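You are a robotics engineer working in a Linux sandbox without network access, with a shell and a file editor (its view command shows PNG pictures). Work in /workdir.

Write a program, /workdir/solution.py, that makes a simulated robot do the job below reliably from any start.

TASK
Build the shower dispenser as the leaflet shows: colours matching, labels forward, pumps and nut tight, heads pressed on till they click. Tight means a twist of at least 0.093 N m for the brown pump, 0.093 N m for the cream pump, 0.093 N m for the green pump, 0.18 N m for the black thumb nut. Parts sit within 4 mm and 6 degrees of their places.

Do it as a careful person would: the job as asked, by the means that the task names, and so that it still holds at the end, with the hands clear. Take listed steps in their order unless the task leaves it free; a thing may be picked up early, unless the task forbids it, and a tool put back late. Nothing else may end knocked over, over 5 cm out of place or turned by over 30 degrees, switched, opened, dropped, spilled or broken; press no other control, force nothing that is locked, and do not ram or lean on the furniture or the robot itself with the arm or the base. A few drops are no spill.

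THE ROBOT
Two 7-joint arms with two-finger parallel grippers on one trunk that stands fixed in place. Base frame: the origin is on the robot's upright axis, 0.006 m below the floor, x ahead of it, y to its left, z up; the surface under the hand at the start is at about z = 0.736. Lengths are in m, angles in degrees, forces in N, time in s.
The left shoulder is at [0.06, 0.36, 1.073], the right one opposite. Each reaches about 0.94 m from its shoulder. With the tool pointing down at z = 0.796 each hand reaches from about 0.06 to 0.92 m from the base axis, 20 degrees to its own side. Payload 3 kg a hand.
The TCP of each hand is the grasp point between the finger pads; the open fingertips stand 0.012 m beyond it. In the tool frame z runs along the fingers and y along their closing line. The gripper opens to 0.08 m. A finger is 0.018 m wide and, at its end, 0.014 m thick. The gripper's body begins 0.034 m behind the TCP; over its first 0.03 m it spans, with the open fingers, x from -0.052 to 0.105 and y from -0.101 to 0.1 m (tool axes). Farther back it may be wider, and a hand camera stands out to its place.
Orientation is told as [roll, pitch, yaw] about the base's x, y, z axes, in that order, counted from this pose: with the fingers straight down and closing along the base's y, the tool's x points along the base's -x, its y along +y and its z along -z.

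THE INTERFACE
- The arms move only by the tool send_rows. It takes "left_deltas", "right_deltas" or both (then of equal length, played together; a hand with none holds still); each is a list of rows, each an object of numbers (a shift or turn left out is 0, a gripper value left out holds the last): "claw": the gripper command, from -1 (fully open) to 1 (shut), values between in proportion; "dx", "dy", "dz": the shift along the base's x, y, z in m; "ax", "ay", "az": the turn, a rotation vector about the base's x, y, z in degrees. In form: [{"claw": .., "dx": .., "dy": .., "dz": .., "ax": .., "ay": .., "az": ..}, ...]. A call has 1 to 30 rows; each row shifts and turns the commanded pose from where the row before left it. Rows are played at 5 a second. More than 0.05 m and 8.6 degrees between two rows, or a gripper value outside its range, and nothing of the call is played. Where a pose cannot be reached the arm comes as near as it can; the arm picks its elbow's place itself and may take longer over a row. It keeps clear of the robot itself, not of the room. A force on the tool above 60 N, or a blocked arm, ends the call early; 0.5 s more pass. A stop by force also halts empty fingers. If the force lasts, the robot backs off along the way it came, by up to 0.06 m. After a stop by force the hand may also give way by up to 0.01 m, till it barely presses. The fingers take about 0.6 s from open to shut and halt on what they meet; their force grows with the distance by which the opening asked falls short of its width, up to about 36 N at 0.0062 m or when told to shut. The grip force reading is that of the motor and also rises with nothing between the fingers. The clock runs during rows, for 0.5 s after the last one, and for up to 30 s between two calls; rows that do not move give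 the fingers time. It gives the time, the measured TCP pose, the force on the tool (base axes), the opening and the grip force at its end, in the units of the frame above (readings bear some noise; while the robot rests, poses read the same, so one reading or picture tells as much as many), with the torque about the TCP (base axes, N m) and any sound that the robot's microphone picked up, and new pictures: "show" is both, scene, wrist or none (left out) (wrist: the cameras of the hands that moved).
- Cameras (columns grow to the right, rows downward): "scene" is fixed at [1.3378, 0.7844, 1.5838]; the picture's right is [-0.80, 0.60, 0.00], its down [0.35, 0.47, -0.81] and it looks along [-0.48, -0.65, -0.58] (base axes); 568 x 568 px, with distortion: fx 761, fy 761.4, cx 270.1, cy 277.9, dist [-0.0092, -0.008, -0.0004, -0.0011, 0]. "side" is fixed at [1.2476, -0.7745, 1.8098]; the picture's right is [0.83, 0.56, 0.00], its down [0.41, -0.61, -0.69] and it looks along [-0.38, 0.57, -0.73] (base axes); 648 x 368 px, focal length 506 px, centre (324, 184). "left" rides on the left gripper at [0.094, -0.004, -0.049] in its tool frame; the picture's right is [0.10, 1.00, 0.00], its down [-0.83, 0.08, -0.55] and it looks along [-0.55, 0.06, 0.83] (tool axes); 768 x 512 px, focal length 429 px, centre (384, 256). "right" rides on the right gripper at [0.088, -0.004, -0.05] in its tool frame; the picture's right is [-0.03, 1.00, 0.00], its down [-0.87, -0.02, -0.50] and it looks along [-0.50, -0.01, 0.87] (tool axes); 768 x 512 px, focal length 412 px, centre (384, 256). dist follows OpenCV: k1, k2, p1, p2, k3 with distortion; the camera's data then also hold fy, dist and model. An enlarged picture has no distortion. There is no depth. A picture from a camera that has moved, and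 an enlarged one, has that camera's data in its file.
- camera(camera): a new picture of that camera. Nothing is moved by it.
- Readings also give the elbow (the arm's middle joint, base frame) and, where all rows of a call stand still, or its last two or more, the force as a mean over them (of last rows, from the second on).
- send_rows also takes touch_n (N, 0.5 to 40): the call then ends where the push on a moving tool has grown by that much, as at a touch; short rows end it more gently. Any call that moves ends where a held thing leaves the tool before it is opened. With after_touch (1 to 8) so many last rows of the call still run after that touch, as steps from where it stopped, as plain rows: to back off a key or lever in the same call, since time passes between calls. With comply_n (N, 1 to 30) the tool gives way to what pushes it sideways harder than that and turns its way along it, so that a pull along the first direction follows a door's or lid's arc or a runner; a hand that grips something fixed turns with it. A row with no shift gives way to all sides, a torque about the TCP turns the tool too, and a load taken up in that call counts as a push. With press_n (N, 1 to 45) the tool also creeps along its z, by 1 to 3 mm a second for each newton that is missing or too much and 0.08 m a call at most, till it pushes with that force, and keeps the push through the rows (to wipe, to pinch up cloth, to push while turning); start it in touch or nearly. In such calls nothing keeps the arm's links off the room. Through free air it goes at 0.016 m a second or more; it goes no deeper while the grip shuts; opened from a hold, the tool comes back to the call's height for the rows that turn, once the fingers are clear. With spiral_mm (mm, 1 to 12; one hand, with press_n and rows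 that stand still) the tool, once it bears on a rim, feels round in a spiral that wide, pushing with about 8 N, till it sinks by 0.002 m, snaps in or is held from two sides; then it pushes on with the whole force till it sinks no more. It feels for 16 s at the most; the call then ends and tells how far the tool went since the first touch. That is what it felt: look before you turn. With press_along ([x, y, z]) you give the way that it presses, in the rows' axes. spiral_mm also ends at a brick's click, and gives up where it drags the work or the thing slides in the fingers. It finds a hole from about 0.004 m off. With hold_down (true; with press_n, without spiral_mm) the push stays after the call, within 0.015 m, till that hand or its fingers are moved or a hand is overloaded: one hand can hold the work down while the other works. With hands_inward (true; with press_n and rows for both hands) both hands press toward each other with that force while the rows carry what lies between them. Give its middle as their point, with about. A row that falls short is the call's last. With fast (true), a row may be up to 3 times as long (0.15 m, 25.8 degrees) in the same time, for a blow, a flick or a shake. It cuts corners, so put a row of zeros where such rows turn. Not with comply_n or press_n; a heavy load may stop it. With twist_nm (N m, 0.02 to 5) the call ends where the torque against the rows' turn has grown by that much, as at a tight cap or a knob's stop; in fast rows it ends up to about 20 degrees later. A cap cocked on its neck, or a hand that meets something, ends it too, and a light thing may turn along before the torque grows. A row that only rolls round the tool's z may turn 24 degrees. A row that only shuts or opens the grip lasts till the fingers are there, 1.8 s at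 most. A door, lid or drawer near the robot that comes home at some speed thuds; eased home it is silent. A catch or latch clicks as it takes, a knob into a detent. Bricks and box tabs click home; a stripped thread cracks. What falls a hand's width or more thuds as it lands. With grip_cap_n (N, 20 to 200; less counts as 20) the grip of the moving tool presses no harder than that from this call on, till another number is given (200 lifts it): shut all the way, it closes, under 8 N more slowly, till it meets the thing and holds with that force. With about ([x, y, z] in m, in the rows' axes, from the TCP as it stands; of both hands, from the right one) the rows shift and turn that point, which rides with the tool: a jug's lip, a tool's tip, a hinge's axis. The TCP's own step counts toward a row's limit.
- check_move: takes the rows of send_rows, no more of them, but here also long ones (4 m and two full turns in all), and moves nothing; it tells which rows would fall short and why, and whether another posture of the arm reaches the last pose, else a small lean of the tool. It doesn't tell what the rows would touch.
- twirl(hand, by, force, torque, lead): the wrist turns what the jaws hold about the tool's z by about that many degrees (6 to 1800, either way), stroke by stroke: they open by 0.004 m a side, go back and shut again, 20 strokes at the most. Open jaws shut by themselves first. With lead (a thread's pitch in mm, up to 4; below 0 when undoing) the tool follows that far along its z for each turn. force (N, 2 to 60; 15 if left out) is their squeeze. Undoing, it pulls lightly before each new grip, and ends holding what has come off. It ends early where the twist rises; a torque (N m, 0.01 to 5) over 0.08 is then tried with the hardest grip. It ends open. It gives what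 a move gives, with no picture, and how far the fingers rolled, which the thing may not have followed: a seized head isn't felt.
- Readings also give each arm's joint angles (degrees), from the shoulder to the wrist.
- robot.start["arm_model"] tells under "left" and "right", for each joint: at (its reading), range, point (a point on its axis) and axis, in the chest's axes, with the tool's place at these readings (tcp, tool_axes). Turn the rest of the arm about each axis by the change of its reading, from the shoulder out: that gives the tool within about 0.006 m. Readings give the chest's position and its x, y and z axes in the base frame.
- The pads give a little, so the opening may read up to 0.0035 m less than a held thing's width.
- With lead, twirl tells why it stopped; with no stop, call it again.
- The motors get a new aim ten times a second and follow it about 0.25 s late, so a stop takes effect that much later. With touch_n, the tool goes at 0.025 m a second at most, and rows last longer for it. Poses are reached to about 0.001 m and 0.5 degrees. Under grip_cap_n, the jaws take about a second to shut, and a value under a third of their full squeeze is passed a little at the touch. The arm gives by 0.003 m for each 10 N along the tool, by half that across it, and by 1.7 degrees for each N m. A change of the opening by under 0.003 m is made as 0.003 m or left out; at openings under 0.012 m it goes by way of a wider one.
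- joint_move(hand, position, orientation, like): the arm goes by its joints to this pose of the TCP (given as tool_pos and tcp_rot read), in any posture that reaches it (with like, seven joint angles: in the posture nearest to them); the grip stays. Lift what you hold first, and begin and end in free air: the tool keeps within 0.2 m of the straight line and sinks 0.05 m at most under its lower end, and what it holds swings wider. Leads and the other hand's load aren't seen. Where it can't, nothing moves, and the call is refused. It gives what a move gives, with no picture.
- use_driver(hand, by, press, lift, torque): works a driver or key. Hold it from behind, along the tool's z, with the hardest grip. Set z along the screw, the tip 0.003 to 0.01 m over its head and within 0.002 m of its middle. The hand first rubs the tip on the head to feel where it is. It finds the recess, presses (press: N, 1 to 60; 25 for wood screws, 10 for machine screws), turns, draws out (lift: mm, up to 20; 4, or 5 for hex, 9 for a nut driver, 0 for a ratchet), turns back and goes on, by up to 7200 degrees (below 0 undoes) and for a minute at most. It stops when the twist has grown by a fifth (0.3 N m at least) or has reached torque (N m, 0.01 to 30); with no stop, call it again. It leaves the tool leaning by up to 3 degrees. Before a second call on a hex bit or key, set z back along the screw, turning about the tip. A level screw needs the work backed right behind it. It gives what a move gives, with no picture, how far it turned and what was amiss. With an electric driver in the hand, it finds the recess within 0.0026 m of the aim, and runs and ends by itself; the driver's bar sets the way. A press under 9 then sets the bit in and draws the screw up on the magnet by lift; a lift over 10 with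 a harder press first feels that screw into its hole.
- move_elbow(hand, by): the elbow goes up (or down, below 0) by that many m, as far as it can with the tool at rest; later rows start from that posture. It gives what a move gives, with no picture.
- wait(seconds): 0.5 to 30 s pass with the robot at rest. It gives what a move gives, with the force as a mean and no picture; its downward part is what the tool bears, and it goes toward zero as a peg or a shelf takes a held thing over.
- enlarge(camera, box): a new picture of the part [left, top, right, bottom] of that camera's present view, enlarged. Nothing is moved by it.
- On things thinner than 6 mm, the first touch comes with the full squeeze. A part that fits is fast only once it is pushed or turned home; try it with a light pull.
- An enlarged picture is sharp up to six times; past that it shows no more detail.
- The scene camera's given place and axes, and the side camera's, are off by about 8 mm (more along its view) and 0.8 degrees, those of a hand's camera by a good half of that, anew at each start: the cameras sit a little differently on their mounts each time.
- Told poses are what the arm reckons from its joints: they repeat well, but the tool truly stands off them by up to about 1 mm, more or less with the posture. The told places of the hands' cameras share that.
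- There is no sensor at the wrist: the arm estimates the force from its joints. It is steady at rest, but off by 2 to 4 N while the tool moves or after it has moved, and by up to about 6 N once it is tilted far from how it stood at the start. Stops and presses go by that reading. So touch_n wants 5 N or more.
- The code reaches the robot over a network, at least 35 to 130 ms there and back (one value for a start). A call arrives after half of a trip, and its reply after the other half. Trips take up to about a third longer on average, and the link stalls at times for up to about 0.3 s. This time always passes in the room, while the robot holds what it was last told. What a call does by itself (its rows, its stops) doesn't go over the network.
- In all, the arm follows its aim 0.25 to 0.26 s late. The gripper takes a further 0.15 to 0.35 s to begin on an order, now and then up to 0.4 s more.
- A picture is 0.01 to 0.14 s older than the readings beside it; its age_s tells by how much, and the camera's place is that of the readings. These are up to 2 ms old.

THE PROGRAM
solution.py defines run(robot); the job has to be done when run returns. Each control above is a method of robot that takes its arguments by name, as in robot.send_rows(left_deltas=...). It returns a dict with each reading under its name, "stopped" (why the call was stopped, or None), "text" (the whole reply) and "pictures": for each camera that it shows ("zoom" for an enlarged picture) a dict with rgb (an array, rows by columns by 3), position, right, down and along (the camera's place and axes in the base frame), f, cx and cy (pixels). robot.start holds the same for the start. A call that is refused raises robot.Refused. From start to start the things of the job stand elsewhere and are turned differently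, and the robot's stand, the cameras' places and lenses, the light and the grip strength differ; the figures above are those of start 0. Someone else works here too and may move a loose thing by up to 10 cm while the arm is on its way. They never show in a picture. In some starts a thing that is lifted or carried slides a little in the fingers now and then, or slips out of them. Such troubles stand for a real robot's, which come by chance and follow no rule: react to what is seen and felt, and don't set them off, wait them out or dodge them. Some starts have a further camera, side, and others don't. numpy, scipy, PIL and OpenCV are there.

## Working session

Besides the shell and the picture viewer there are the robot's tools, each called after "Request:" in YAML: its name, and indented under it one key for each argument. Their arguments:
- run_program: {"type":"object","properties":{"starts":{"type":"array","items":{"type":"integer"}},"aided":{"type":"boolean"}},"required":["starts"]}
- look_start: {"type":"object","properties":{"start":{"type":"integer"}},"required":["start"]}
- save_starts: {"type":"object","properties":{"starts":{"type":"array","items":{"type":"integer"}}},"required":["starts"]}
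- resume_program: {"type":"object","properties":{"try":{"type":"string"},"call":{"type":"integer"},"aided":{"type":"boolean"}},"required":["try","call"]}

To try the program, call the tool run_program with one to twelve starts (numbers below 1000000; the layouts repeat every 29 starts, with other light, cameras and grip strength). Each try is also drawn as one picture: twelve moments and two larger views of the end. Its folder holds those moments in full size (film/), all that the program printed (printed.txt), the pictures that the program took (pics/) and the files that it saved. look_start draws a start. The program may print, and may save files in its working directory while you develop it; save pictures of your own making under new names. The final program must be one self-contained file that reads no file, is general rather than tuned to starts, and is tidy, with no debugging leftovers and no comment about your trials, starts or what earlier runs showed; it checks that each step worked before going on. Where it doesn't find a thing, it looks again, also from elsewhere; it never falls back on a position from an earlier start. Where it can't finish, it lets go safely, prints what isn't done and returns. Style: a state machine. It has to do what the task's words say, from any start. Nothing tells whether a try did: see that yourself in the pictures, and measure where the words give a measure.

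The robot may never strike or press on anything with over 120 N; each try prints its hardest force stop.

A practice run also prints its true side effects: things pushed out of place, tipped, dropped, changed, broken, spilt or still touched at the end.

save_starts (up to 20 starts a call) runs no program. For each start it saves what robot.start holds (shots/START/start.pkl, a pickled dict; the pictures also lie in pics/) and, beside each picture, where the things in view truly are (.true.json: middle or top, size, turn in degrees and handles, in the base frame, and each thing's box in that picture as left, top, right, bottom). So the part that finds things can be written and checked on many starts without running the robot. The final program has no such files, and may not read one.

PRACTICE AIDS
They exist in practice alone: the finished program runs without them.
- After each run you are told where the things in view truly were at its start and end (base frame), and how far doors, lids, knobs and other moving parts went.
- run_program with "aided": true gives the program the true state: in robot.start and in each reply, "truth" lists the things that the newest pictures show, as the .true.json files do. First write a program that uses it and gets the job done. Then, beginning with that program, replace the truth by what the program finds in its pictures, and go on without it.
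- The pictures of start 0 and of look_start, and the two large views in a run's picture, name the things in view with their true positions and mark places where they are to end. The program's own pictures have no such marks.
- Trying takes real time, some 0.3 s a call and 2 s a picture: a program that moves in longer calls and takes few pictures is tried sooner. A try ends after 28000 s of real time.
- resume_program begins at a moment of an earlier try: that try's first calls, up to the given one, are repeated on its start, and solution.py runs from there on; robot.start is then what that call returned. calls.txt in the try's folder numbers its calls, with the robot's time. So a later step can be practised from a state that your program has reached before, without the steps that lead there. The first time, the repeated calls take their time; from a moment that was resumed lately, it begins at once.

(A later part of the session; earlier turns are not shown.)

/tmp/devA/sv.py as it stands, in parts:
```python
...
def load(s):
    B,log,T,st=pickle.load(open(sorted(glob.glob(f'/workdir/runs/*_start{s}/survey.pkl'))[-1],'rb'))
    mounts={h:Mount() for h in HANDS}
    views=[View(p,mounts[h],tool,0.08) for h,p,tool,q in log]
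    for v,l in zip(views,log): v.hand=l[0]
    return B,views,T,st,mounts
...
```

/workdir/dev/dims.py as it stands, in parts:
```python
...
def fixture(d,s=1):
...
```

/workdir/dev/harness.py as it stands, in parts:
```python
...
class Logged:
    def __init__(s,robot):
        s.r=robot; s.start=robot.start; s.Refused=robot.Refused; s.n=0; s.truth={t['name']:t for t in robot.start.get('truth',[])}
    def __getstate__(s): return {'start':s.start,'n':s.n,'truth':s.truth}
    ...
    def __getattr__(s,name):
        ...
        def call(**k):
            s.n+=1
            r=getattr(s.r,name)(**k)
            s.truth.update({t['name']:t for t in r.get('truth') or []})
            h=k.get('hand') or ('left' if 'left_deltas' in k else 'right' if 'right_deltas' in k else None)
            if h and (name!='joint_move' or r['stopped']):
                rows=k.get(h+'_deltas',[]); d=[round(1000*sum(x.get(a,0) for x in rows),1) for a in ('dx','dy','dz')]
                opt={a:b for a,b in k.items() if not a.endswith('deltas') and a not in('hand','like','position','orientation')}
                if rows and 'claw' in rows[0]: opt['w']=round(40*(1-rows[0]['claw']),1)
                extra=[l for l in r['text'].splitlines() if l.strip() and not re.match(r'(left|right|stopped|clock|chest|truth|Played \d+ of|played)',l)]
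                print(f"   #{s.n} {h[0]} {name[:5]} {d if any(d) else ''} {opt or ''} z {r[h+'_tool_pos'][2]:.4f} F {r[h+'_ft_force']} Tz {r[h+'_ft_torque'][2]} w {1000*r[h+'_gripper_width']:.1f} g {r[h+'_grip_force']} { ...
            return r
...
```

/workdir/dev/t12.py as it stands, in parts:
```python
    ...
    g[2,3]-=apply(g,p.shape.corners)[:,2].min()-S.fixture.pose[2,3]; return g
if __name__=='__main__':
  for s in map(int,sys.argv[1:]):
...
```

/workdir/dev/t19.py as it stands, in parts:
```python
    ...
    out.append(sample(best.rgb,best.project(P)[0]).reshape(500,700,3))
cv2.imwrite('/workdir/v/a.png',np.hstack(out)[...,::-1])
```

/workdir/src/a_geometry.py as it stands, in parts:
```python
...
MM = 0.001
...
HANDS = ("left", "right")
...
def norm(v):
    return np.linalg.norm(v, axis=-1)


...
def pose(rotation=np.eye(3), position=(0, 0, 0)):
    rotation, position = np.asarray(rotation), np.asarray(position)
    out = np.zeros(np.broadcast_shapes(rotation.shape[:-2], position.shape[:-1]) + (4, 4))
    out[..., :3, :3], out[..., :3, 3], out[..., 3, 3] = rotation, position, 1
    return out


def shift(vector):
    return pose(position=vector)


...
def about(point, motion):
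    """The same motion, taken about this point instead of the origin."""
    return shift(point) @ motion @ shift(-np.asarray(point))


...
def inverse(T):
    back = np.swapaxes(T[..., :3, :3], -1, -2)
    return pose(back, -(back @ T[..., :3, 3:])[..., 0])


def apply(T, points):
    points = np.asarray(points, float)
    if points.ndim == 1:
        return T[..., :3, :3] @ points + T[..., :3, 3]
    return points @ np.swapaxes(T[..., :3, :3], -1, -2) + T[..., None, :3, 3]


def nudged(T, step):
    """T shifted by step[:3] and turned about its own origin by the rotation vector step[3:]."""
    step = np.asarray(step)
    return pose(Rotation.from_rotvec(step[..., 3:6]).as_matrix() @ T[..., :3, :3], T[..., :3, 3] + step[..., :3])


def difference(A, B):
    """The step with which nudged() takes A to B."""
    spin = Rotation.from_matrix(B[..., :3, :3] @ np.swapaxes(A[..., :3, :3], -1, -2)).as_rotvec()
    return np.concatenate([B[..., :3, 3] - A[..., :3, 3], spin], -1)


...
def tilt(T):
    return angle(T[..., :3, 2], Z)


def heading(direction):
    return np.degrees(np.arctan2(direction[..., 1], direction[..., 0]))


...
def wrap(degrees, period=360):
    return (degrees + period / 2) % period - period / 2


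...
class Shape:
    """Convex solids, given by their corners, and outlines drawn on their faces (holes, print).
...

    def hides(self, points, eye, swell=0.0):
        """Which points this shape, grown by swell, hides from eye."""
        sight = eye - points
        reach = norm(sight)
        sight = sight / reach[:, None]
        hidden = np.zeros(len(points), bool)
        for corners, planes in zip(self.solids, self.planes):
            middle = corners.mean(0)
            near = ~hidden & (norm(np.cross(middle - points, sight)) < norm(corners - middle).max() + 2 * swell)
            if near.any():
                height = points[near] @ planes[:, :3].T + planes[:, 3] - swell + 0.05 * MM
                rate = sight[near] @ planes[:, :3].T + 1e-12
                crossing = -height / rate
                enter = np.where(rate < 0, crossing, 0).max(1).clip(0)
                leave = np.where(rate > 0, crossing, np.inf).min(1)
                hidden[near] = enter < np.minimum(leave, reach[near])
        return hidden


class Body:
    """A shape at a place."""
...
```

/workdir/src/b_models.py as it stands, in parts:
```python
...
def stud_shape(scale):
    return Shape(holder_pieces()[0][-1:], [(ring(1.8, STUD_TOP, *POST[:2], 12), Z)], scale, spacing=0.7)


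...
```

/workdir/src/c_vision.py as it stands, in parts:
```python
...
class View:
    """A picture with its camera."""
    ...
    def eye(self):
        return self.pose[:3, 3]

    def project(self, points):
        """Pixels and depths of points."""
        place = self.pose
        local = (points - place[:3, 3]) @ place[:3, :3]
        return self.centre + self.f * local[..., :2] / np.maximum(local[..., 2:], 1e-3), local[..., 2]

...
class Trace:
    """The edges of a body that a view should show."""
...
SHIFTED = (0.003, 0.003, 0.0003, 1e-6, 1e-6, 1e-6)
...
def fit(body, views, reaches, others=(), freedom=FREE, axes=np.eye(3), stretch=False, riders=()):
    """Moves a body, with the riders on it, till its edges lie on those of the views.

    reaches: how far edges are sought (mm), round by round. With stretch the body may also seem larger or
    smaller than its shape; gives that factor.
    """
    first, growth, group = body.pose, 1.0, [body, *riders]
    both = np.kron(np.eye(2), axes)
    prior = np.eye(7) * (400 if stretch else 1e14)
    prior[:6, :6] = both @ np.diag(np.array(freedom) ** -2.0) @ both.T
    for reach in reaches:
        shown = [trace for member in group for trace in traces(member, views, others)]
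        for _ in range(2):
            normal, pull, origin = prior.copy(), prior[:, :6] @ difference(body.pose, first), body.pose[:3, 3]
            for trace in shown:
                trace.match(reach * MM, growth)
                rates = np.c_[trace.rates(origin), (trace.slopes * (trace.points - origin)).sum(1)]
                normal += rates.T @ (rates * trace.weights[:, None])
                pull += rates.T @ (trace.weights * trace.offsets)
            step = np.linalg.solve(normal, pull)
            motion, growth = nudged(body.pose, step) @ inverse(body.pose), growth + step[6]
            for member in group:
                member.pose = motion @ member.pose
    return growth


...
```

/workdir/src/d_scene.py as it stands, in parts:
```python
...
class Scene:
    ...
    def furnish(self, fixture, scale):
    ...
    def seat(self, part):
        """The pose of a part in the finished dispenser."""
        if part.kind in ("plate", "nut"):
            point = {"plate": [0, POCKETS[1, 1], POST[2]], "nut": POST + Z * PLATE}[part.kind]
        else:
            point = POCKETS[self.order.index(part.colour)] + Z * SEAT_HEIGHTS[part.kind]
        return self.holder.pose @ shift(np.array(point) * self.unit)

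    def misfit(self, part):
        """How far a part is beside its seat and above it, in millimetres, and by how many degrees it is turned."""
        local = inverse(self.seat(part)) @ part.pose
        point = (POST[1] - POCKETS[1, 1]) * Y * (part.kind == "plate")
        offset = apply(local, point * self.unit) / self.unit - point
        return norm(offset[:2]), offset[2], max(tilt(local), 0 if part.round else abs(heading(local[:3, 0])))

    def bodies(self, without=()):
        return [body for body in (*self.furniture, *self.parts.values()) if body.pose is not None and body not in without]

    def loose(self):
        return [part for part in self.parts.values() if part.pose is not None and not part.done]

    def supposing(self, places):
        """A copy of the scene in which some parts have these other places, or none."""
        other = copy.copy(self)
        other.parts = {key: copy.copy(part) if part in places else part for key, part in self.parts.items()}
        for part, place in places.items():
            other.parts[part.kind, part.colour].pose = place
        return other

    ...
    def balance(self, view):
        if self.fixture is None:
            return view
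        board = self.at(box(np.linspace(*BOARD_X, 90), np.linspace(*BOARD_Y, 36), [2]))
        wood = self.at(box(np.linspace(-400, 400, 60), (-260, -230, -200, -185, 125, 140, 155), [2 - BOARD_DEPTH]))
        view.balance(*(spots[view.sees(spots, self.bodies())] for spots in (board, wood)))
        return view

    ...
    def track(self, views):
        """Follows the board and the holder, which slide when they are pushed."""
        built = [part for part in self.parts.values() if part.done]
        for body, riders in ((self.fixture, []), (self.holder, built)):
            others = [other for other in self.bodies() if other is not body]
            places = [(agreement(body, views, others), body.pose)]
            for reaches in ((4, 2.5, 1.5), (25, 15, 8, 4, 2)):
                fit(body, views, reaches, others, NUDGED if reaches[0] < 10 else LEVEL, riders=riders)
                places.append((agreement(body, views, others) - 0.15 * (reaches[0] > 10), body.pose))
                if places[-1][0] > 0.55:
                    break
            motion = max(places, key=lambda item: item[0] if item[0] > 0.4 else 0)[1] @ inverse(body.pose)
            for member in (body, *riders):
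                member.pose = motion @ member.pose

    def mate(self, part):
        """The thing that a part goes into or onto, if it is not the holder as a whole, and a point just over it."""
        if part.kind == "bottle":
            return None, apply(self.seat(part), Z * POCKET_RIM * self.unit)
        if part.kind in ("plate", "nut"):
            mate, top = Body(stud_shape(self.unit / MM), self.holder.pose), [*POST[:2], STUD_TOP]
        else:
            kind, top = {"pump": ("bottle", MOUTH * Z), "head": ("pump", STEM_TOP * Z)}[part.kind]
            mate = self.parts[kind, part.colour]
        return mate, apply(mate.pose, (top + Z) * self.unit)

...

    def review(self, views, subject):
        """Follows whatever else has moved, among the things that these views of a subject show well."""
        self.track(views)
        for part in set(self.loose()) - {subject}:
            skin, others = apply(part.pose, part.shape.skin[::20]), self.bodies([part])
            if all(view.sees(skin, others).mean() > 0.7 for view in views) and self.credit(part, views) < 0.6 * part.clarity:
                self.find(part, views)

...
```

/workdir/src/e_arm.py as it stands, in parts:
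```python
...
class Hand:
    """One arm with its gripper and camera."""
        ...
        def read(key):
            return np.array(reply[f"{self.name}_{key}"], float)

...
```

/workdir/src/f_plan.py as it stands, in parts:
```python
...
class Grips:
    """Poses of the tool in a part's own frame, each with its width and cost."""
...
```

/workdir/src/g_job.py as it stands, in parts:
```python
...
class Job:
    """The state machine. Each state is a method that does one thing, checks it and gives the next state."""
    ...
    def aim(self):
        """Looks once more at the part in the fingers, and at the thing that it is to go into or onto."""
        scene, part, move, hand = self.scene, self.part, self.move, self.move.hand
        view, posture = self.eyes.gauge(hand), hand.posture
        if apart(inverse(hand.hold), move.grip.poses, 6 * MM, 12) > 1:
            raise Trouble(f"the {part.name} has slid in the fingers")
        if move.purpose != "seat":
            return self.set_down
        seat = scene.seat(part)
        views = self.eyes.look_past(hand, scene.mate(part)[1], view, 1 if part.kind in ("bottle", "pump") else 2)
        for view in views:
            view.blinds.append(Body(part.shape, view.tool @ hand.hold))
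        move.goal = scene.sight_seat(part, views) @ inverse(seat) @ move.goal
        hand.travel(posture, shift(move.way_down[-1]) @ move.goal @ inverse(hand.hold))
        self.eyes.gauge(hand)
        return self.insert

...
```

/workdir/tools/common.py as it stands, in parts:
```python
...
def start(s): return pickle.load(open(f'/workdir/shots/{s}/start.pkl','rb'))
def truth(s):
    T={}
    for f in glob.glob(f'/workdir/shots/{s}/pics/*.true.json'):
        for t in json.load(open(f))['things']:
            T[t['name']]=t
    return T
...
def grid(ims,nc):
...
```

```bash
cd /workdir/src; python - <<'E'
s=open('d_scene.py').read()
a=s.index('    def mate(self, part):'); b=s.index('    def review(')
s=s[:a]+'''    def opening(self, part):
        """The point, just over its seat, at which a part first meets what it goes into or onto."""
        if part.kind in ("plate", "nut"):
            return apply(self.holder.pose, np.r_[POST[:2], STUD_TOP + 2] * self.unit)
        height = {"bottle": POCKET_RIM, "pump": MOUTH, "head": SEAT_HEIGHTS["pump"] + STEM_TOP}[part.kind]
        return apply(self.seat(self.parts["bottle", part.colour]), (height + 3) * Z * self.unit)

    def sight_seat(self, part, views):
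        """The seat of a part in the hand, shifted to where the views show the neck, stem or stud that takes it."""
        scene = self.supposing({part: None})
        scene.track(views)
        if part.kind == "bottle":
            return self.seat(part)
        taker = self.parts.get(({"pump": "bottle", "head": "pump"}.get(part.kind), part.colour))
        mate = Body(taker.shape, self.seat(taker)) if taker else Body(stud_shape(self.unit / MM), self.holder.pose)
        before = mate.middle
        fit(mate, views, (3, 2, 1, 0.6), scene.bodies([taker or self.holder]), SHIFTED)
        return shift((mate.middle - before) * [1, 1, 0]) @ self.seat(part)

'''+s[b:]
s=s.replace('for part in set(self.loose()) - {subject}:','for part in (part for part in self.loose() if part is not subject):')
open('d_scene.py','w').write(s)
s=open('g_job.py').read()
s=s.replace('scene.mate(part)[1]','scene.opening(part)')
open('g_job.py','w').write(s)
E
cat > /workdir/dev/dj.py <<'E'
"""dev only: appended after the built program; logs states, true errors, overlays and light snapshots"""
import sys; sys.path[:0]=['/workdir/dev']
from harness import Logged,overlay
import pickle,time,traceback,os
TN={'bottle':'dispenser bottle','pump':'pump','head':'pump head'}
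def tname(p): return {'plate':'lock plate','nut':'black thumb nut'}.get(p.kind) or f'{p.colour} {TN[p.kind]}'
def terr(job,p):
    t=job.robot.truth.get(tname(p))
    if p.pose is None: return 'LOST'+(str(t['centre']) if t else '')
    s='tilt %.1f'%tilt(p.pose)
    if t: s+='/%s err %s yaw %.1f'%(t.get('tilt'),((p.middle-t['centre'])/MM).round(1),wrap(heading(p.pose[:3,0])-t['yaw']))
    m=job.scene.misfit(p)
    return s+(' misfit %.1f %.1f %.1f'%m if m[0]<15 else '')
def snap(job):
    S=job.scene
    if S.fixture is None: return None
    return dict(n=job.robot.n,unit=S.unit,fix=S.fixture.pose,holder=S.holder.pose,table=S.table,order=S.order,mishaps=list(S.mishaps),furn=[(b.shape.solids,b.pose) for b in S.furniture[2:]],
      parts={k:{a:v for a,v in p.__dict__.items() if a!='shape'} for k,p in S.parts.items()},part=job.part and (job.part.kind,job.part.colour),
      hands=[dict(pose=h.pose,aim=h.aim,posture=h.posture,width=h.width,hold=h.hold,grip=h.grip and h.grip.__dict__,mount=dict(h.mount.__dict__),load=h.load and (h.load.kind,h.load.colour)) for h in job.hands])
STATES=[n for n,f in Job.__dict__.items() if callable(f) and n not in('run','__init__')]
def wrapstate(name):
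    f=getattr(Job,name)
    def g(self,*a):
        if a: return f(self,*a)
        self.robot.state=name; t0=time.process_time(); self.snaps.append((name,snap(self)))
        print(f"[{len(self.snaps)-1}] {name.upper()} {self.part.name if self.part else ''} t={self.robot.clock:.0f}")
        try: return f(self)
        finally:
            p,m,S=self.part,self.move,self.scene; o=[]
            if name=='survey' and S.fixture: o=[f'\n      {q.name} {terr(self,q)} {q.faced}' for q in S.parts.values()]+[[q.name for q in self.to_shift],S.unit,len(S.furniture)]
            if name=='plan' and m: o=[m.purpose,m.hand.name,'lean %.0f w %.1f cost %.1f'%(m.grip.leans,m.grip.widths/MM,m.cost),(m.grip.poses[:3,3]/S.unit).round(0)]
            if name in('inspect','approach','gauge','aim','search'): o=[terr(self,p),p.faced]
            if name in('insert','press','tighten','push') and p.pose is not None: o=['misfit %.1f %.1f %.1f'%S.misfit(p),p.fastened]
            if name=='judge': o=['DONE' if p.done else '']
            t=self.robot.truth.get('dispenser holder')
            if name in('aim','inspect') and t: o+=['holder err',((S.holder.middle-t['centre'])/MM).round(1),round(wrap(heading(S.holder.pose[:3,0])-t['yaw']),1)]
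            if name=='aim' and m.purpose=='seat': o+=['mate',((m.goal-S.seat(p))[:2,3]/MM).round(1)]
            if name in('gauge','aim') and m.hand.load: o+=['hold',(difference(inverse(m.grip.poses),m.hand.hold)*([1e3]*3+[57.3]*3)).round(1)]
            if o or time.process_time()-t0>3: print('    =',*o,'cpu %.0f'%(time.process_time()-t0))
            pickle.dump((self.start0,self.snaps,self.shots),open('snaps.pkl','wb'))
    g.__name__=name; setattr(Job,name,g)
for n in STATES: wrapstate(n)
_pic=Hand.picture
def picture(self):
    v=_pic(self); job=self.robot.job; flush(job); job.last=(v,f'{self.robot.n:04d}_{self.robot.state}')
    job.shots.append(dict(n=self.robot.n,k=len(job.snaps)-1,hand=self.name,told=v.told,f=v.f,tool=v.tool,width=v.width,truth=dict(self.robot.truth)))
    return v
def flush(job): pass
Hand.picture=picture
def run(robot):
    real=sys.stdout; sys.stdout=open('log.txt','w',buffering=1); t0=time.time()
    r=Logged(robot); job=r.job=Job(r); job.snaps,job.shots=[],[]
    job.start0={k:v for k,v in robot.start.items() if k!='pictures'}; job.start0['pictures']={n:{**p,'rgb':p['rgb'][:1,:1]} for n,p in robot.start['pictures'].items()}
    try: job.run(job.survey)
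    except KeyboardInterrupt: print('STOPPED')
    except Exception: traceback.print_exc(file=sys.stdout)
    print('END t=%.0f real %.0f'%(r.clock,time.time()-t0)); sys.stdout=real
    L=open('log.txt').read().splitlines(); print(*[l[:110] for l in L if l.startswith('Trouble')][:6],*L[-2:],sep='\n')
E
cat > /workdir/tools/build.py <<'E'
import glob,sys,re
parts=[re.sub(r'\Afrom \w+ import \*\n','',open(f).read()).strip('\n') for f in sorted(glob.glob('/workdir/src/[a-z]_*.py'))]
s='\n\n\n'.join(parts)+'\n'
if 'dev' in sys.argv: s+='\n\n'+open('/workdir/dev/dj.py').read()
open('/workdir/solution.py','w').write(s); print(len(s.splitlines()),'lines')
E
cd /workdir; python - <<'E'
s=open('dev/harness.py').read()
s=s.replace("s.n=0; s.truth","s.n=0; s.clock=0; s.state=''; s.truth")
s=s.replace("            r=getattr(s.r,name)(**k)\n","            if os.path.exists('STOP') or os.path.exists('/workdir/STOP'): raise KeyboardInterrupt\n            r=getattr(s.r,name)(**k); s.clock=r.get('clock',s.clock)\n")
s=s.replace("if h and (name!='joint_move' or r['stopped']):","if h and (name!='joint_move' or r['stopped'] or 'heard' in r['text']):")
open('dev/harness.py','w').write(s)
E
python tools/build.py dev; python -c "import solution"; ps aux | grep t12 | wc -l; df -h /workdir | tail -1; du -sh runs; cat /tmp/o1 /tmp/o2 | grep -i fail | cut -c1-100
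```

```text
2345 lines
1
/dev/vda        252G  3.1G   79G   4% /
1.3G	runs
5 65s !bpu:Lk70/2.1 !cpu:Lr90/2.2 !che:FAIL(12,0) cbo:Lr90/3.9 ghe:Rr0/0.9 bhe:Rr20/1.2
6 63s !che:Rr0/1.8 !bnu:FAIL(12,0) gpu:R40/4.4 cpu:Rr100/1.7 bpu:Rr90/3.5 bhe:Lr5/7.3
```

```bash
cd /workdir; python - <<'E'
s=open('dev/dj.py').read()
s=s.replace("        try: return f(self)\n","        if sum(n=='recover' for n,_ in self.snaps)>int(open('/workdir/LIMIT').read()): raise KeyboardInterrupt\n        try: return f(self)\n")
open('dev/dj.py','w').write(s)
E
echo 4 > LIMIT; python tools/build.py dev
```

```text
2346 lines
```

Request:
run_program:
  starts: [0,2]
  aided: true

```text
start 0: the program ran to its end; ended at 182 s after 89 calls; force stops 0; side effects: none; picture: runs/024_start0/film.png
truly, at the start (base frame, m): brown dispenser bottle middle [0.706, -0.244, 0.791], turned 164.0 degrees; cream dispenser bottle middle [0.661, -0.431, 0.759], turned -171.0 degrees; green dispenser bottle middle [0.763, -0.188, 0.791], turned -144.0 degrees; lock plate middle [0.885, -0.047, 0.753], turned -122.0 degrees; brown pump middle [0.794, 0.072, 0.76], turned -75.0 degrees; cream pump middle [0.581, 0.054, 0.751], turned 37.0 degrees; green pump middle [0.597, 0.198, 0.76], turned -72.0 degrees; black thumb nut middle [0.88, 0.155, 0.744], turned -157.0 degrees; brown pump head middle [0.71, 0.221, 0.754], turned -96.0 degrees; cream pump head middle [0.724, 0.287, 0.754], turned -102.0 degrees; green pump head middle [0.727, 0.145, 0.754], turned 70.0 degrees; shower dispenser leaflet middle [0.452, -0.058, 0.86], turned 96.0 degrees; dispenser holder middle [0.709, -0.029, 0.805], turned 96.0 degrees; dispenser work board middle [0.739, -0.026, 0.775], turned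 96.0 degrees
truly, at the end (base frame, m): brown dispenser bottle middle [0.728, -0.089, 0.798], turned 97.0 degrees; cream dispenser bottle middle [0.661, -0.431, 0.759], turned -171.0 degrees; green dispenser bottle middle [0.763, -0.188, 0.791], turned -144.0 degrees; lock plate middle [0.79, -0.316, 0.753], turned -120.0 degrees; brown pump middle [0.797, 0.068, 0.758], turned -60.0 degrees; cream pump middle [0.581, 0.054, 0.751], turned 37.0 degrees; green pump middle [0.6, 0.195, 0.758], turned -56.0 degrees; black thumb nut middle [0.88, 0.155, 0.744], turned -157.0 degrees; brown pump head middle [0.71, 0.221, 0.754], turned -96.0 degrees; cream pump head middle [0.724, 0.287, 0.754], turned -102.0 degrees; green pump head middle [0.727, 0.145, 0.754], turned 70.0 degrees; dispenser holder middle [0.709, -0.029, 0.805], turned 96.0 degrees; dispenser work board middle [0.739, -0.026, 0.775], turned 96.0 degrees; shower dispenser leaflet middle [0.452, -0.058, 0.86], turned 96.0 degrees
 [0. 0. 0.]].
END t=182 real 195

start 2: the program ran to its end; ended at 173 s after 110 calls; force stops 0; side effects: shower set bottle0 is still touched; picture: runs/024_start2/film.png
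truly, at the start (base frame, m): brown dispenser bottle middle [0.643, -0.194, 0.787], turned 156.0 degrees; cream dispenser bottle middle [0.537, -0.39, 0.778], turned 115.0 degrees; green dispenser bottle middle [0.562, -0.295, 0.787], turned -111.0 degrees; lock plate middle [0.751, -0.238, 0.747], turned 39.0 degrees; brown pump middle [0.57, 0.27, 0.754], turned -128.0 degrees; cream pump middle [0.676, 0.161, 0.754], turned -33.0 degrees; green pump middle [0.701, 0.243, 0.754], turned -66.0 degrees; black thumb nut middle [0.774, 0.135, 0.746], turned 16.0 degrees; brown pump head middle [0.814, 0.069, 0.748], turned 105.0 degrees; cream pump head middle [0.549, 0.059, 0.748], turned -120.0 degrees; green pump head middle [0.764, 0.038, 0.748], turned 166.0 degrees; shower dispenser leaflet middle [0.379, 0.047, 0.853], turned 87.0 degrees; dispenser holder middle [0.65, -0.001, 0.801], turned 87.0 degrees; dispenser work board middle [0.681, -0.002, 0.77], turned 87.0 degrees; blue pyjama top middle [0.586, -0.557, 0.765], its own corners (two of the hem, then the upper outer ends) [[0.585, -0.477, 0.735], [0.59, -0.55, 0.735], [0.485, -0.601, 0.735], [0.665, -0.505, 0.735]], the middle of its top edge [0.559, -0.64, 0.739], 21% lying open; pyjama basket middle [0.577, -0.553, 0.771], turned 177.0 degrees
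truly, at the end (base frame, m): brown dispenser bottle middle [0.658, -0.066, 0.849], turned 87.0 degrees; cream dispenser bottle middle [0.537, -0.39, 0.778], turned 115.0 degrees; green dispenser bottle middle [0.562, -0.295, 0.787], turned -111.0 degrees; lock plate middle [0.751, -0.238, 0.747], turned 39.0 degrees; brown pump middle [0.573, 0.265, 0.753], turned -56.0 degrees; cream pump middle [0.678, 0.157, 0.753], turned -67.0 degrees; green pump middle [0.701, 0.238, 0.753], turned -92.0 degrees; black thumb nut middle [0.774, 0.135, 0.746], turned 16.0 degrees; brown pump head middle [0.814, 0.069, 0.748], turned 105.0 degrees; cream pump head middle [0.549, 0.059, 0.748], turned -120.0 degrees; green pump head middle [0.764, 0.038, 0.748], turned 166.0 degrees; dispenser holder middle [0.65, -0.001, 0.801], turned 88.0 degrees; dispenser work board middle [0.681, -0.002, 0.77], turned 87.0 degrees; shower dispenser leaflet middle [0.379, 0.047, 0.853], turned 87.0 degrees
Trouble: the brown bottle does not go into its place
 [-0. -0.  0.]].
END t=172 real 247
```

```bash
cd /workdir/runs; cut -c1-220 024_start0/log.txt; echo; cut -c1-200 024_start2/log.txt | grep -v "\[0.0, 0.0, 3.0\]" | head -60; tail -25 024_start2/log.txt | cut -c1-200
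```

```text
[0] SURVEY  t=0
   #1 l send_ [0.0, 0.0, 98.9] {w: 50.0} z 1.1502 F [1.9, -0.2, 1.2] Tz -0.06 w 50.0 g 0.0  | 
   #2 r send_ [0.0, 0.0, 146.2] {w: 50.0} z 1.1505 F [0.0, -0.6, 0.2] Tz -0.2 w 50.0 g 0.1  | 
    = 
      steel plate tilt 0.0/0 err [0.1 0.3 0.1] yaw 0.3 True 
      brown bottle tilt 0.0/0 err [-0.3  0.3  0.2] yaw -0.3 True 
      cream bottle tilt 89.5/90 err [-0.   1.1  0.6] yaw 0.1 True 
      green bottle tilt 0.0/0 err [-0.3  1.3  0.2] yaw -0.7 True 
      brown pump tilt 90.2/90 err [0.3 0.3 0.9] yaw -153.4 True 
      cream pump tilt 90.3/90 err [0.4 1.2 1.3] yaw -90.2 True 
      green pump tilt 90.2/90 err [-0.4  1.1  1. ] yaw -152.8 True 
      black nut tilt 0.0/0 err [-0.5  0.9  0.1] yaw 142.9 True 
      brown head tilt 0.0/0 err [-0.4  0.9  0.7] yaw 0.3 True 
      cream head tilt 0.0/0 err [-0.4  0.5  0.7] yaw -0.1 True 
      green head tilt 0.0/0 err [0.2 0.9 0.7] yaw 0.3 True ['steel plate'] 0.0009973384121832463 4 cpu 35
[1] CHOOSE  t=44
[2] INSPECT steel plate t=44
    = tilt 0.0/0 err [-0.2  0.6  0.1] yaw 0.4 True holder err [-0.3  0.3  0.1] 0.6 cpu 1
[3] JUDGE steel plate t=83
    =  cpu 0
[4] PLAN steel plate t=83
    = spot right lean 25 w 2.0 cost 4.3 [ 56. -22.  18.] cpu 3
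[5] APPROACH steel plate t=83
   #34 r send_  {w: 14.0} z 0.8718 F [-0.7, 0.0, 0.5] Tz -0.19 w 14.0 g 0.1  | 
   #39 r send_  {w: 14.0} z 0.8090 F [-0.1, 0.1, 0.9] Tz -0.2 w 14.0 g 0.0  | 
    = tilt 0.0/0 err [-0.2  0.6  0.1] yaw 0.4 True cpu 0
[6] GRASP steel plate t=100
   #41 r send_ [11.1, 18.0, -45.3] {touch_n: 7} z 0.7639 F [-0.4, -1.1, 2.8] Tz -0.13 w 14.0 g 0.0  | 
   #42 r send_  {w: 0.0} z 0.7639 F [-0.1, -1.4, 2.5] Tz -0.1 w 2.4 g 36.2  | 
   #43 r send_ [0.0, 0.0, 10.0] {touch_n: 15} z 0.7731 F [0.4, -0.5, -1.2] Tz -0.18 w 2.4 g 35.8  | 
   #44 r send_ [0.0, 0.0, 50.0] {touch_n: 15} z 0.8237 F [1.5, 0.8, -1.8] Tz -0.14 w 2.4 g 35.8  | 
[7] GAUGE steel plate t=107
    = tilt 1.0/0 err [-0.4  0.5  0.7] yaw 0.2 True hold [ 0.1  0.1  0.5 -0.4 -0.7  0. ] cpu 0
[8] CARRY steel plate t=107
[9] AIM steel plate t=114
    = tilt 2.4/1 err [-0.6  0.5  1.4] yaw 0.2 True holder err [-0.3  0.3  0.1] 0.6 hold [ 0.3  0.   0.7 -1.9  1.1 -1. ] cpu 0
[10] SET_DOWN steel plate t=114
   #51 r send_ [0.5, 0.2, 2.6]  z 0.8064 F [-0.3, 0.7, 0.4] Tz -0.25 w 2.4 g 35.9  | 
   #52 r send_ [0.0, 0.0, -41.0] {touch_n: 6} z 0.7664 F [0.7, -0.4, 2.5] Tz -0.05 w 2.4 g 35.5  | 
[11] RELEASE steel plate t=117
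   #53 r send_  {w: 10.0} z 0.7653 F [0.2, -0.3, 1.6] Tz -0.07 w 10.4 g 0.2  | 
   #54 r send_ [-10.6, -18.3, 45.3] {touch_n: 15} z 0.8107 F [0.8, 0.4, 0.3] Tz -0.19 w 10.4 g 0.0  | 
[12] INSPECT steel plate t=121
    = tilt 0.0/0 err [0.  0.4 0.1] yaw 0.1 True holder err [0.1 0.3 0.1] 0.3 cpu 2
[13] JUDGE steel plate t=129
    =  cpu 0
[14] CHOOSE steel plate t=129
    = cpu 6
[15] INSPECT brown bottle t=129
    = tilt 0.0/0 err [-0.5  0.6  0.2] yaw -0.1 True holder err [0.1 1.3 0.1] 0.3 cpu 1
[16] JUDGE brown bottle t=141
    =  cpu 0
[17] PLAN brown bottle t=141
    = seat right lean 0 w 21.5 cost 0.6 [ 0.  0. 96.] cpu 2
[18] APPROACH brown bottle t=141
   #65 r send_  {w: 33.5} z 0.8911 F [-0.9, 1.6, 0.2] Tz -0.11 w 33.6 g 0.0  | 
    = tilt 0.0/0 err [-0.4 -0.2  0.2] yaw -0.2 True cpu 0
[19] GRASP brown bottle t=148
   #67 r send_ [0.1, -0.9, -50.0] {touch_n: 7} z 0.8412 F [-0.8, 0.7, 1.6] Tz -0.11 w 33.6 g 0.2  | 
   #68 r send_  {w: 0.0} z 0.8414 F [-0.7, 0.8, 1.4] Tz -0.09 w 20.8 g 35.8  | 
   #69 r send_ [0.0, 0.0, 10.0] {touch_n: 15} z 0.8513 F [0.2, 1.0, -1.1] Tz -0.22 w 20.8 g 36.2  | 
   #70 r send_ [0.0, 0.0, 50.0] {touch_n: 15} z 0.9022 F [-0.1, -0.6, -0.2] Tz -0.24 w 20.8 g 36.1  | 
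[20] GAUGE brown bottle t=156
    = tilt 0.4/0 err [ 0.3 -0.   0.2] yaw 0.0 True hold [-0.6  0.4  0.3 -0.4 -0.5 -0.3] cpu 0
[21] CARRY brown bottle t=156
[22] AIM brown bottle t=160
    = tilt 0.5/0 err [-0.9  0.7 -0.7] yaw 0.6 misfit 0.5 53.8 1.0 True holder err [-0.4  0.2 -0.6] 0.5 mate [0. 0.] hold [ 0.   0.7  0.5 -0.4 -0.5  0.2] cpu 1
[23] INSERT brown bottle t=165
   #81 r send_ [0.8, 0.1, -2.2]  z 0.8999 F [-0.3, 1.2, 1.2] Tz -0.07 w 20.8 g 36.2  | 
   #82 r send_ [0.0, 0.0, -59.0] {touch_n: 6} z 0.8489 F [-1.2, 0.6, 1.9] Tz -0.11 w 20.8 g 35.7 STOP row 19: touch | 
    = misfit 0.4 0.6 0.5 False cpu 0
[24] RELEASE brown bottle t=170
   #83 r send_  {w: 29.5} z 0.8489 F [-1.3, 0.7, 2.0] Tz -0.1 w 29.8 g 0.3  | 
   #84 r send_ [0.0, -0.0, 50.0] {touch_n: 15} z 0.8985 F [-0.3, 0.3, -0.9] Tz -0.15 w 29.8 g 0.1  | 
[25] INSPECT brown bottle t=174
    = tilt 0.2/0 err [-1.1  0.5 -0.4] yaw 0.1 misfit 0.4 0.6 0.5 True holder err [-0.4  0.2 -0.6] 0.5 cpu 1
Traceback (most recent call last):
  File "solution.py", line 2342, in run
    try: job.run(job.survey)
         ~~~~~~~^^^^^^^^^^^^
  File "solution.py", line 1968, in run
    state = state()
  File "solution.py", line 2315, in g
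    try: return f(self)
                ~^^^^^^
  File "solution.py", line 2053, in inspect
    scene.review(views, part)
    ~~~~~~~~~~~~^^^^^^^^^^^^^
  File "solution.py", line 1087, in review
    self.track(views)
    ~~~~~~~~~~^^^^^^^
  File "solution.py", line 1058, in track
    fit(body, views, reaches, others, NUDGED if reaches[0] < 10 else LEVEL, riders=riders)
    ~~~^^^^^^^^^^^^^^^^^^^^^^^^^^^^^^^^^^^^^^^^^^^^^^^^^^^^^^^^^^^^^^^^^^^^^^^^^^^^^^^^^^^
  File "solution.py", line 625, in fit
    normal, pull, origin = prior.copy(), prior[:, :6] @ difference(body.pose, first), body.pose[:3, 3]
                                                        ~~~~~~~~~~^^^^^^^^^^^^^^^^^^
  File "solution.py", line 90, in difference
    spin = Rotation.from_matrix(B[..., :3, :3] @ np.swapaxes(A[..., :3, :3], -1, -2)).as_rotvec()
           ~~~~~~~~~~~~~~~~~~~~^^^^^^^^^^^^^^^^^^^^^^^^^^^^^^^^^^^^^^^^^^^^^^^^^^^^^^
  File "scipy/spatial/transform/_rotation.pyx", line 1143, in scipy.spatial.transform._rotation.Rotation.from_matrix
ValueError: Non-positive determinant (left-handed or null coordinate frame) in rotation matrix 0: [[0. 0. 0.]
 [0. 0. 0.]
 [0. 0. 0.]].
END t=182 real 195

[0] SURVEY  t=0
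   #1 l send_ [0.0, 0.0, 150.0] {w: 50.0} z 1.1507 F [0.4, 0.6, -0.9] Tz -0.07 w 50.0 g 0.0  | 
   #2 r send_ [0.0, 0.0, 153.7] {w: 50.0} z 1.1499 F [-1.1, -1.0, -0.3] Tz -0.09 w 50.0 g 0.1  | 
    = 
      steel plate tilt 0.0/0 err [ 0.9 -0.3  0.2] yaw 0.3 True 
      brown bottle tilt 0.0/0 err [ 0.4 -0.3  0. ] yaw 0.2 True 
      cream bottle tilt 0.0/0 err [ 0.2 -0.5 -0.2] yaw 0.1 True 
      green bottle tilt 0.0/0 err [ 0.3 -0.5  0. ] yaw 179.8 False 
      brown pump tilt 90.0/90 err [ 0.7 -0.3  1.1] yaw 60.9 True 
      cream pump tilt 90.1/90 err [0.7 0.  1.3] yaw 157.2 True 
      green pump tilt 90.1/90 err [ 0.3 -0.2  1.4] yaw 165.4 True 
      black nut tilt 0.0/0 err [ 0.7 -0.3  1. ] yaw -40.5 True 
      brown head tilt 0.0/0 err [0.3 0.1 0.9] yaw -0.4 True 
      cream head tilt 0.0/0 err [0.4 0.4 0.9] yaw 0.3 True 
      green head tilt 0.0/0 err [0.8 0.4 0.9] yaw 0.3 True [] 0.0010432930814622435 4 cpu 35
[1] CHOOSE  t=48
    = cpu 8
[2] INSPECT brown bottle t=48
    = tilt 0.0/0 err [0.4 0.2 0. ] yaw -0.4 True holder err [0.4 0.9 0.6] 0.5 cpu 1
[3] JUDGE brown bottle t=85
    =  cpu 0
[4] PLAN brown bottle t=85
    = seat right lean 0 w 22.5 cost 0.6 [ 0.  0. 96.] cpu 3
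[5] APPROACH brown bottle t=85
   #34 r send_  {w: 34.5} z 0.9118 F [0.9, -1.9, 1.2] Tz 0.03 w 35.0 g 0.1  | 
   #36 r send_  {w: 34.5} z 0.8884 F [-0.2, 2.0, 2.4] Tz 0.01 w 35.0 g 0.0  | 
    = tilt 0.0/0 err [ 0.3 -0.2  0. ] yaw 0.1 True cpu 0
[6] GRASP brown bottle t=94
   #38 r send_ [-0.1, -0.3, -50.0] {touch_n: 7} z 0.8395 F [0.3, -1.3, 2.7] Tz -0.06 w 35.0 g 0.1  | 
   #39 r send_  {w: 0.0} z 0.8394 F [0.4, -1.3, 2.6] Tz -0.07 w 22.1 g 40.9  | 
   #40 r send_ [0.0, 0.0, 10.0] {touch_n: 15} z 0.8491 F [-0.2, -0.2, -0.1] Tz -0.06 w 22.1 g 40.9  | 
   #41 r send_ [0.0, 0.0, 50.0] {touch_n: 15} z 0.8997 F [0.7, -0.6, 0.2] Tz -0.04 w 22.1 g 40.9  | 
[7] GAUGE brown bottle t=102
    = tilt 0.4/0 err [0.4 0.2 0.3] yaw 0.2 True hold [ 0.2  1.1  0.6 -0.6 -0.1 -0. ] cpu 0
[8] CARRY brown bottle t=102
[9] AIM brown bottle t=106
    = tilt 0.1/0 err [-2.7  0.5  3.6] yaw -0.8 misfit 3.5 57.8 0.3 True holder err [0.  0.9 0.6] 0.4 mate [ 0. -0.] hold [ 3.3  0.9 -4.8 -0.6 -0.   0.1] cpu 1
[10] INSERT brown bottle t=111
   #52 r send_ [3.5, 0.1, -9.3]  z 0.8926 F [-0.8, -2.9, 0.4] Tz 0.06 w 22.1 g 41.3  | 
   #53 r send_ [0.0, 0.0, -59.0] {touch_n: 6} z 0.8835 F [0.4, -0.9, 2.7] Tz -0.02 w 22.1 g 40.7 STOP row 5: touch | 
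   #55 r send_ [1.3, -0.1, 0.0]  z 0.8860 F [-0.8, -0.1, 0.7] Tz 0.09 w 22.1 g 40.4  | 
   #56 r send_ [0.0, 0.0, -53.2] {touch_n: 6} z 0.8833 F [-0.2, -0.5, 2.2] Tz 0.07 w 22.1 g 40.9 STOP row 3: touch | 
   #58 r send_ [-2.6, 0.1, 0.0]  z 0.8864 F [1.1, -0.6, 0.0] Tz -0.04 w 22.1 g 40.9  | 
   #59 r send_ [0.0, 0.0, -53.0] {touch_n: 6} z 0.8474 F [0.3, -0.1, 2.5] Tz 0.08 w 22.1 g 41.6 STOP row 16: touch | 
   #61 r send_ [2.0, 1.0, 0.0]  z 0.8498 F [-2.4, -0.3, 1.0] Tz -0.05 w 22.1 g 41.3  | 
   #62 r send_ [0.0, 0.0, -17.1] {touch_n: 6} z 0.8481 F [-1.3, -0.5, 2.4] Tz 0.02 w 22.1 g 41.7 STOP row 3: touch | 
   #64 r send_ [-1.4, -2.2, 0.0]  z 0.8512 F [0.7, 0.2, 1.6] Tz 0.06 w 22.1 g 40.8  | 
   #65 r send_ [0.0, 0.0, -17.8] {touch_n: 6} z 0.8479 F [1.1, 0.3, 3.0] Tz 0.09 w 22.1 g 41.3 STOP row 3: touch | 
   #67 r send_ [0.1, 2.2, 0.0]  z 0.8509 F [1.3, -0.4, 1.6] Tz 0.04 w 22.1 g 41.3  | 
   #68 r send_ [0.0, 0.0, -17.6] {touch_n: 6} z 0.8479 F [0.7, -0.4, 3.0] Tz 0.17 w 22.1 g 41.3 STOP row 4: touch | 
   #70 r send_ [1.2, -2.3, 0.0]  z 0.8507 F [0.0, 1.1, 1.3] Tz 0.14 w 22.1 g 40.8  | 
   #71 r send_ [0.0, 0.0, -17.6] {touch_n: 6} z 0.8478 F [0.4, 0.3, 2.0] Tz 0.12 w 22.1 g 41.1 STOP row 4: touch | 
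   #73 r send_ [1.9, 1.0, 0.0]  z 0.8500 F [-3.1, 0.0, 0.2] Tz 0.08 w 22.1 g 41.3  | 
   #74 r send_ [0.0, 0.0, -17.5] {touch_n: 6} z 0.8484 F [-3.8, -1.2, 2.2] Tz 0.18 w 22.1 g 40.9 STOP row 4: touch | 
   #76 r send_ [-5.0, 0.2, 0.0]  z 0.8514 F [2.1, 0.4, -0.3] Tz 0.09 w 22.1 g 40.4  | 
   #77 r send_ [0.0, 0.0, -18.1] {touch_n: 6} z 0.8476 F [0.4, -0.4, 1.5] Tz 0.09 w 22.1 g 41.1 STOP row 4: touch | 
   #79 r send_ [4.7, 1.0, 0.0]  z 0.8500 F [-4.1, -0.1, 0.6] Tz 0.0 w 22.1 g 41.0  | 
   #80 r send_ [0.0, 0.0, -17.3] {touch_n: 6} z 0.8501 F [-1.6, 0.1, 0.0] Tz -0.03 w 22.1 g 41.0 STOP row 2: touch | 
   #82 r send_ [-4.4, -2.3, 0.0]  z 0.8530 F [1.8, 1.7, 0.2] Tz 0.03 w 22.1 g 41.1  | 
   #83 r send_ [0.0, 0.0, -19.8] {touch_n: 6} z 0.8475 F [0.0, -0.6, 3.2] Tz 0.04 w 22.1 g 40.8 STOP row 4: touch | 
  File "solution.py", line 2342, in run
    try: job.run(job.survey)
         ~~~~~~~^^^^^^^^^^^^
  File "solution.py", line 1968, in run
    state = state()
  File "solution.py", line 2315, in g
    try: return f(self)
                ~^^^^^^
  File "solution.py", line 2145, in gauge
    self.eyes.gauge(hand)
    ~~~~~~~~~~~~~~~^^^^^^
  File "solution.py", line 1931, in gauge
    fit(part, [view], (4, 3, 2, 1, 0.7), others, PINCHED, hand.pose[:3, :3], stretch=True)
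    ~~~^^^^^^^^^^^^^^^^^^^^^^^^^^^^^^^^^^^^^^^^^^^^^^^^^^^^^^^^^^^^^^^^^^^^^^^^^^^^^^^^^^^
  File "solution.py", line 625, in fit
    normal, pull, origin = prior.copy(), prior[:, :6] @ difference(body.pose, first), body.pose[:3, 3]
                                                        ~~~~~~~~~~^^^^^^^^^^^^^^^^^^
  File "solution.py", line 90, in difference
    spin = Rotation.from_matrix(B[..., :3, :3] @ np.swapaxes(A[..., :3, :3], -1, -2)).as_rotvec()
           ~~~~~~~~~~~~~~~~~~~~^^^^^^^^^^^^^^^^^^^^^^^^^^^^^^^^^^^^^^^^^^^^^^^^^^^^^^
  File "scipy/spatial/transform/_rotation.pyx", line 1143, in scipy.spatial.transform._rotation.Rotation.from_matrix
ValueError: Non-positive determinant (left-handed or null coordinate frame) in rotation matrix 0: [[ 0.  0. -0.]
 [ 0.  0. -0.]
 [-0. -0.  0.]].
END t=172 real 247
```

```bash
cd /workdir; python - <<'E'
s=open('src/c_vision.py').read()
s=s.replace('''            motion, growth = nudged(body.pose, step) @ inverse(body.pose), growth + step[6]
            for member in group:
                member.pose = motion @ member.pose
''','''            growth += step[6]
            body.move(step, riders)
''').replace('''    first, growth, group = body.pose, 1.0, [body, *riders]
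''','''    first, growth = body.pose, 1.0
''').replace('for member in group for trace','for member in (body, *riders) for trace')
open('src/c_vision.py','w').write(s)
s=open('src/a_geometry.py').read()
s=s.replace('''    def hides(self, points, eye, swell=0.0):
        if norm(''','''    def move(self, step, riders=()):
        """Nudges the body, and with it the bodies that ride on it."""
        motion = about(self.pose[:3, 3], nudged(np.eye(4), step))
        for body in (self, *riders):
            body.pose = motion @ body.pose

    def hides(self, points, eye, swell=0.0):
        if norm(''')
open('src/a_geometry.py','w').write(s)
s=open('src/d_scene.py').read()
s=s.replace('''            motion = max(places, key=lambda item: item[0] if item[0] > 0.4 else 0)[1] @ inverse(body.pose)
            for member in (body, *riders):
                member.pose = motion @ member.pose
''','''            body.move(difference(body.pose, max(places, key=lambda item: item[0] * (item[0] > 0.4))[1]), riders)
''')
open('src/d_scene.py','w').write(s)
E
ls runs/024_start2/pics | tail -8
cat > dev/rp.py <<'E'
"""offline replay of a dev run's snapshots and pictures"""
import sys,pickle,glob,time; sys.path[:0]=['/workdir/src','/workdir/tools']
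import numpy; numpy.set_printoptions(suppress=True,legacy='1.25',linewidth=200)
from g_job import *
from common import grid
TN={'bottle':'dispenser bottle','pump':'pump','head':'pump head'}
def tname(p): return {'plate':'lock plate','nut':'black thumb nut'}.get(p.kind) or f'{p.colour} {TN[p.kind]}'
class Run:
    def __init__(s,name):
        s.dir=sorted(glob.glob(f'/workdir/runs/*{name}'))[-1]; s.start,s.snaps,s.shots=pickle.load(open(s.dir+'/snaps.pkl','rb')); s.Refused=KeyError
        s.files=sorted((f for f in glob.glob(s.dir+'/pics/*.png') if not f.split('/')[-1].startswith('000_')),key=lambda f:int(f.split('/')[-1].split('_')[0])); s.j=None
    def job(s,k):
        d=s.snaps[k][1]
        if s.j is None:
            s.j=j=Job(s); S=j.scene; S.furnish(Body(None,d['fix']),d['unit']/MM)
            S.furniture+=[Body(Shape([c/MM for c in so],spacing=8,grain=5),p) for so,p in d['furn']]
        j=s.j; S=j.scene; S.fixture.pose,S.holder.pose,S.table,S.order,S.mishaps=d['fix'],d['holder'],d['table'],d['order'],list(d['mishaps'])
        for key,p in S.parts.items(): p.__dict__.update(d['parts'][key])
        for h,e in zip(j.hands,d['hands']):
            h.mount.__dict__.update(e['mount']); h.pose,h.aim,h.posture,h.width,h.hold=(e[a] for a in('pose','aim','posture','width','hold')); h.grip=e['grip'] and Grips(**e['grip']); h.load=e['load'] and S.parts[e['load']]
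        j.part=d['part'] and S.parts[d['part']]
        return j
    def views(s,k):
        j=s.job(max(k,1)); out=[]
        for f,sh in zip(s.files,s.shots):
            if sh['k']==k:
                T=sh['told']; h=j.hands[HANDS.index(sh['hand'])]
                v=View(dict(rgb=cv2.imread(f)[...,::-1],f=sh['f'],cx=384,cy=256,right=T[:3,0],down=T[:3,1],along=T[:3,2],position=T[:3,3]),h.mount,sh['tool'],sh['width']); v.truth=sh['truth']; v.hand=h
                out.append(j.scene.balance(v))
        return out
def draw(view,bodies,others=None,k=1,col=(255,0,255),img=None):
    img=cv2.resize(view.rgb,None,fx=k,fy=k,interpolation=cv2.INTER_CUBIC) if img is None else img
    for b in bodies:
        if b.pose is None: continue
        t=Trace(b,view,[o for o in (bodies if others is None else others) if o.pose is not None],3000)
        for p in (view.project(apply(b.pose,b.shape.points[t.index]))[0]+0.5)*k-0.5: cv2.circle(img,tuple(np.round(p*8).astype(int).tolist()),6,col,-1,cv2.LINE_AA,3)
    return img
def crop(img,view,point,half,k=1):
    c=np.clip(view.project(point)[0],half,view.size-half).astype(int)*k; return img[c[1]-half*k:c[1]+half*k,c[0]-half*k:c[0]+half*k]
def show(imgs,n=2): cv2.imwrite('/workdir/v/a.png',grid([np.ascontiguousarray(i[...,::-1]) for i in imgs],n))
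def err(p,v): t=v.truth[tname(p)]; return ((p.middle-t['centre'])/MM).round(1),round(wrap(heading(p.pose[:3,0])-t['yaw']),1),tilt(p.pose).round(1),t.get('tilt')
def D(a,b): return (difference(a,b)*([1e3]*3+[57.3]*3)).round(1)
if __name__=='__main__':
    R=Run(sys.argv[1]); out=[]
    for k in map(int,sys.argv[2:]):
        vs=R.views(k); j=R.job(min(k+1,len(R.snaps)-1))
        for v in vs:
            if v.hand.load: v.hand.load.pose=v.tool@v.hand.hold
            out.append(draw(v,j.scene.bodies()))
    show(out)
E
cd dev; OPENBLAS_NUM_THREADS=1 python rp.py 024_start2 5 7 9
```

```text
057_right.json
057_right.png
061_right.json
061_right.png
064_right.json
064_right.png
131_right.json
131_right.png
```

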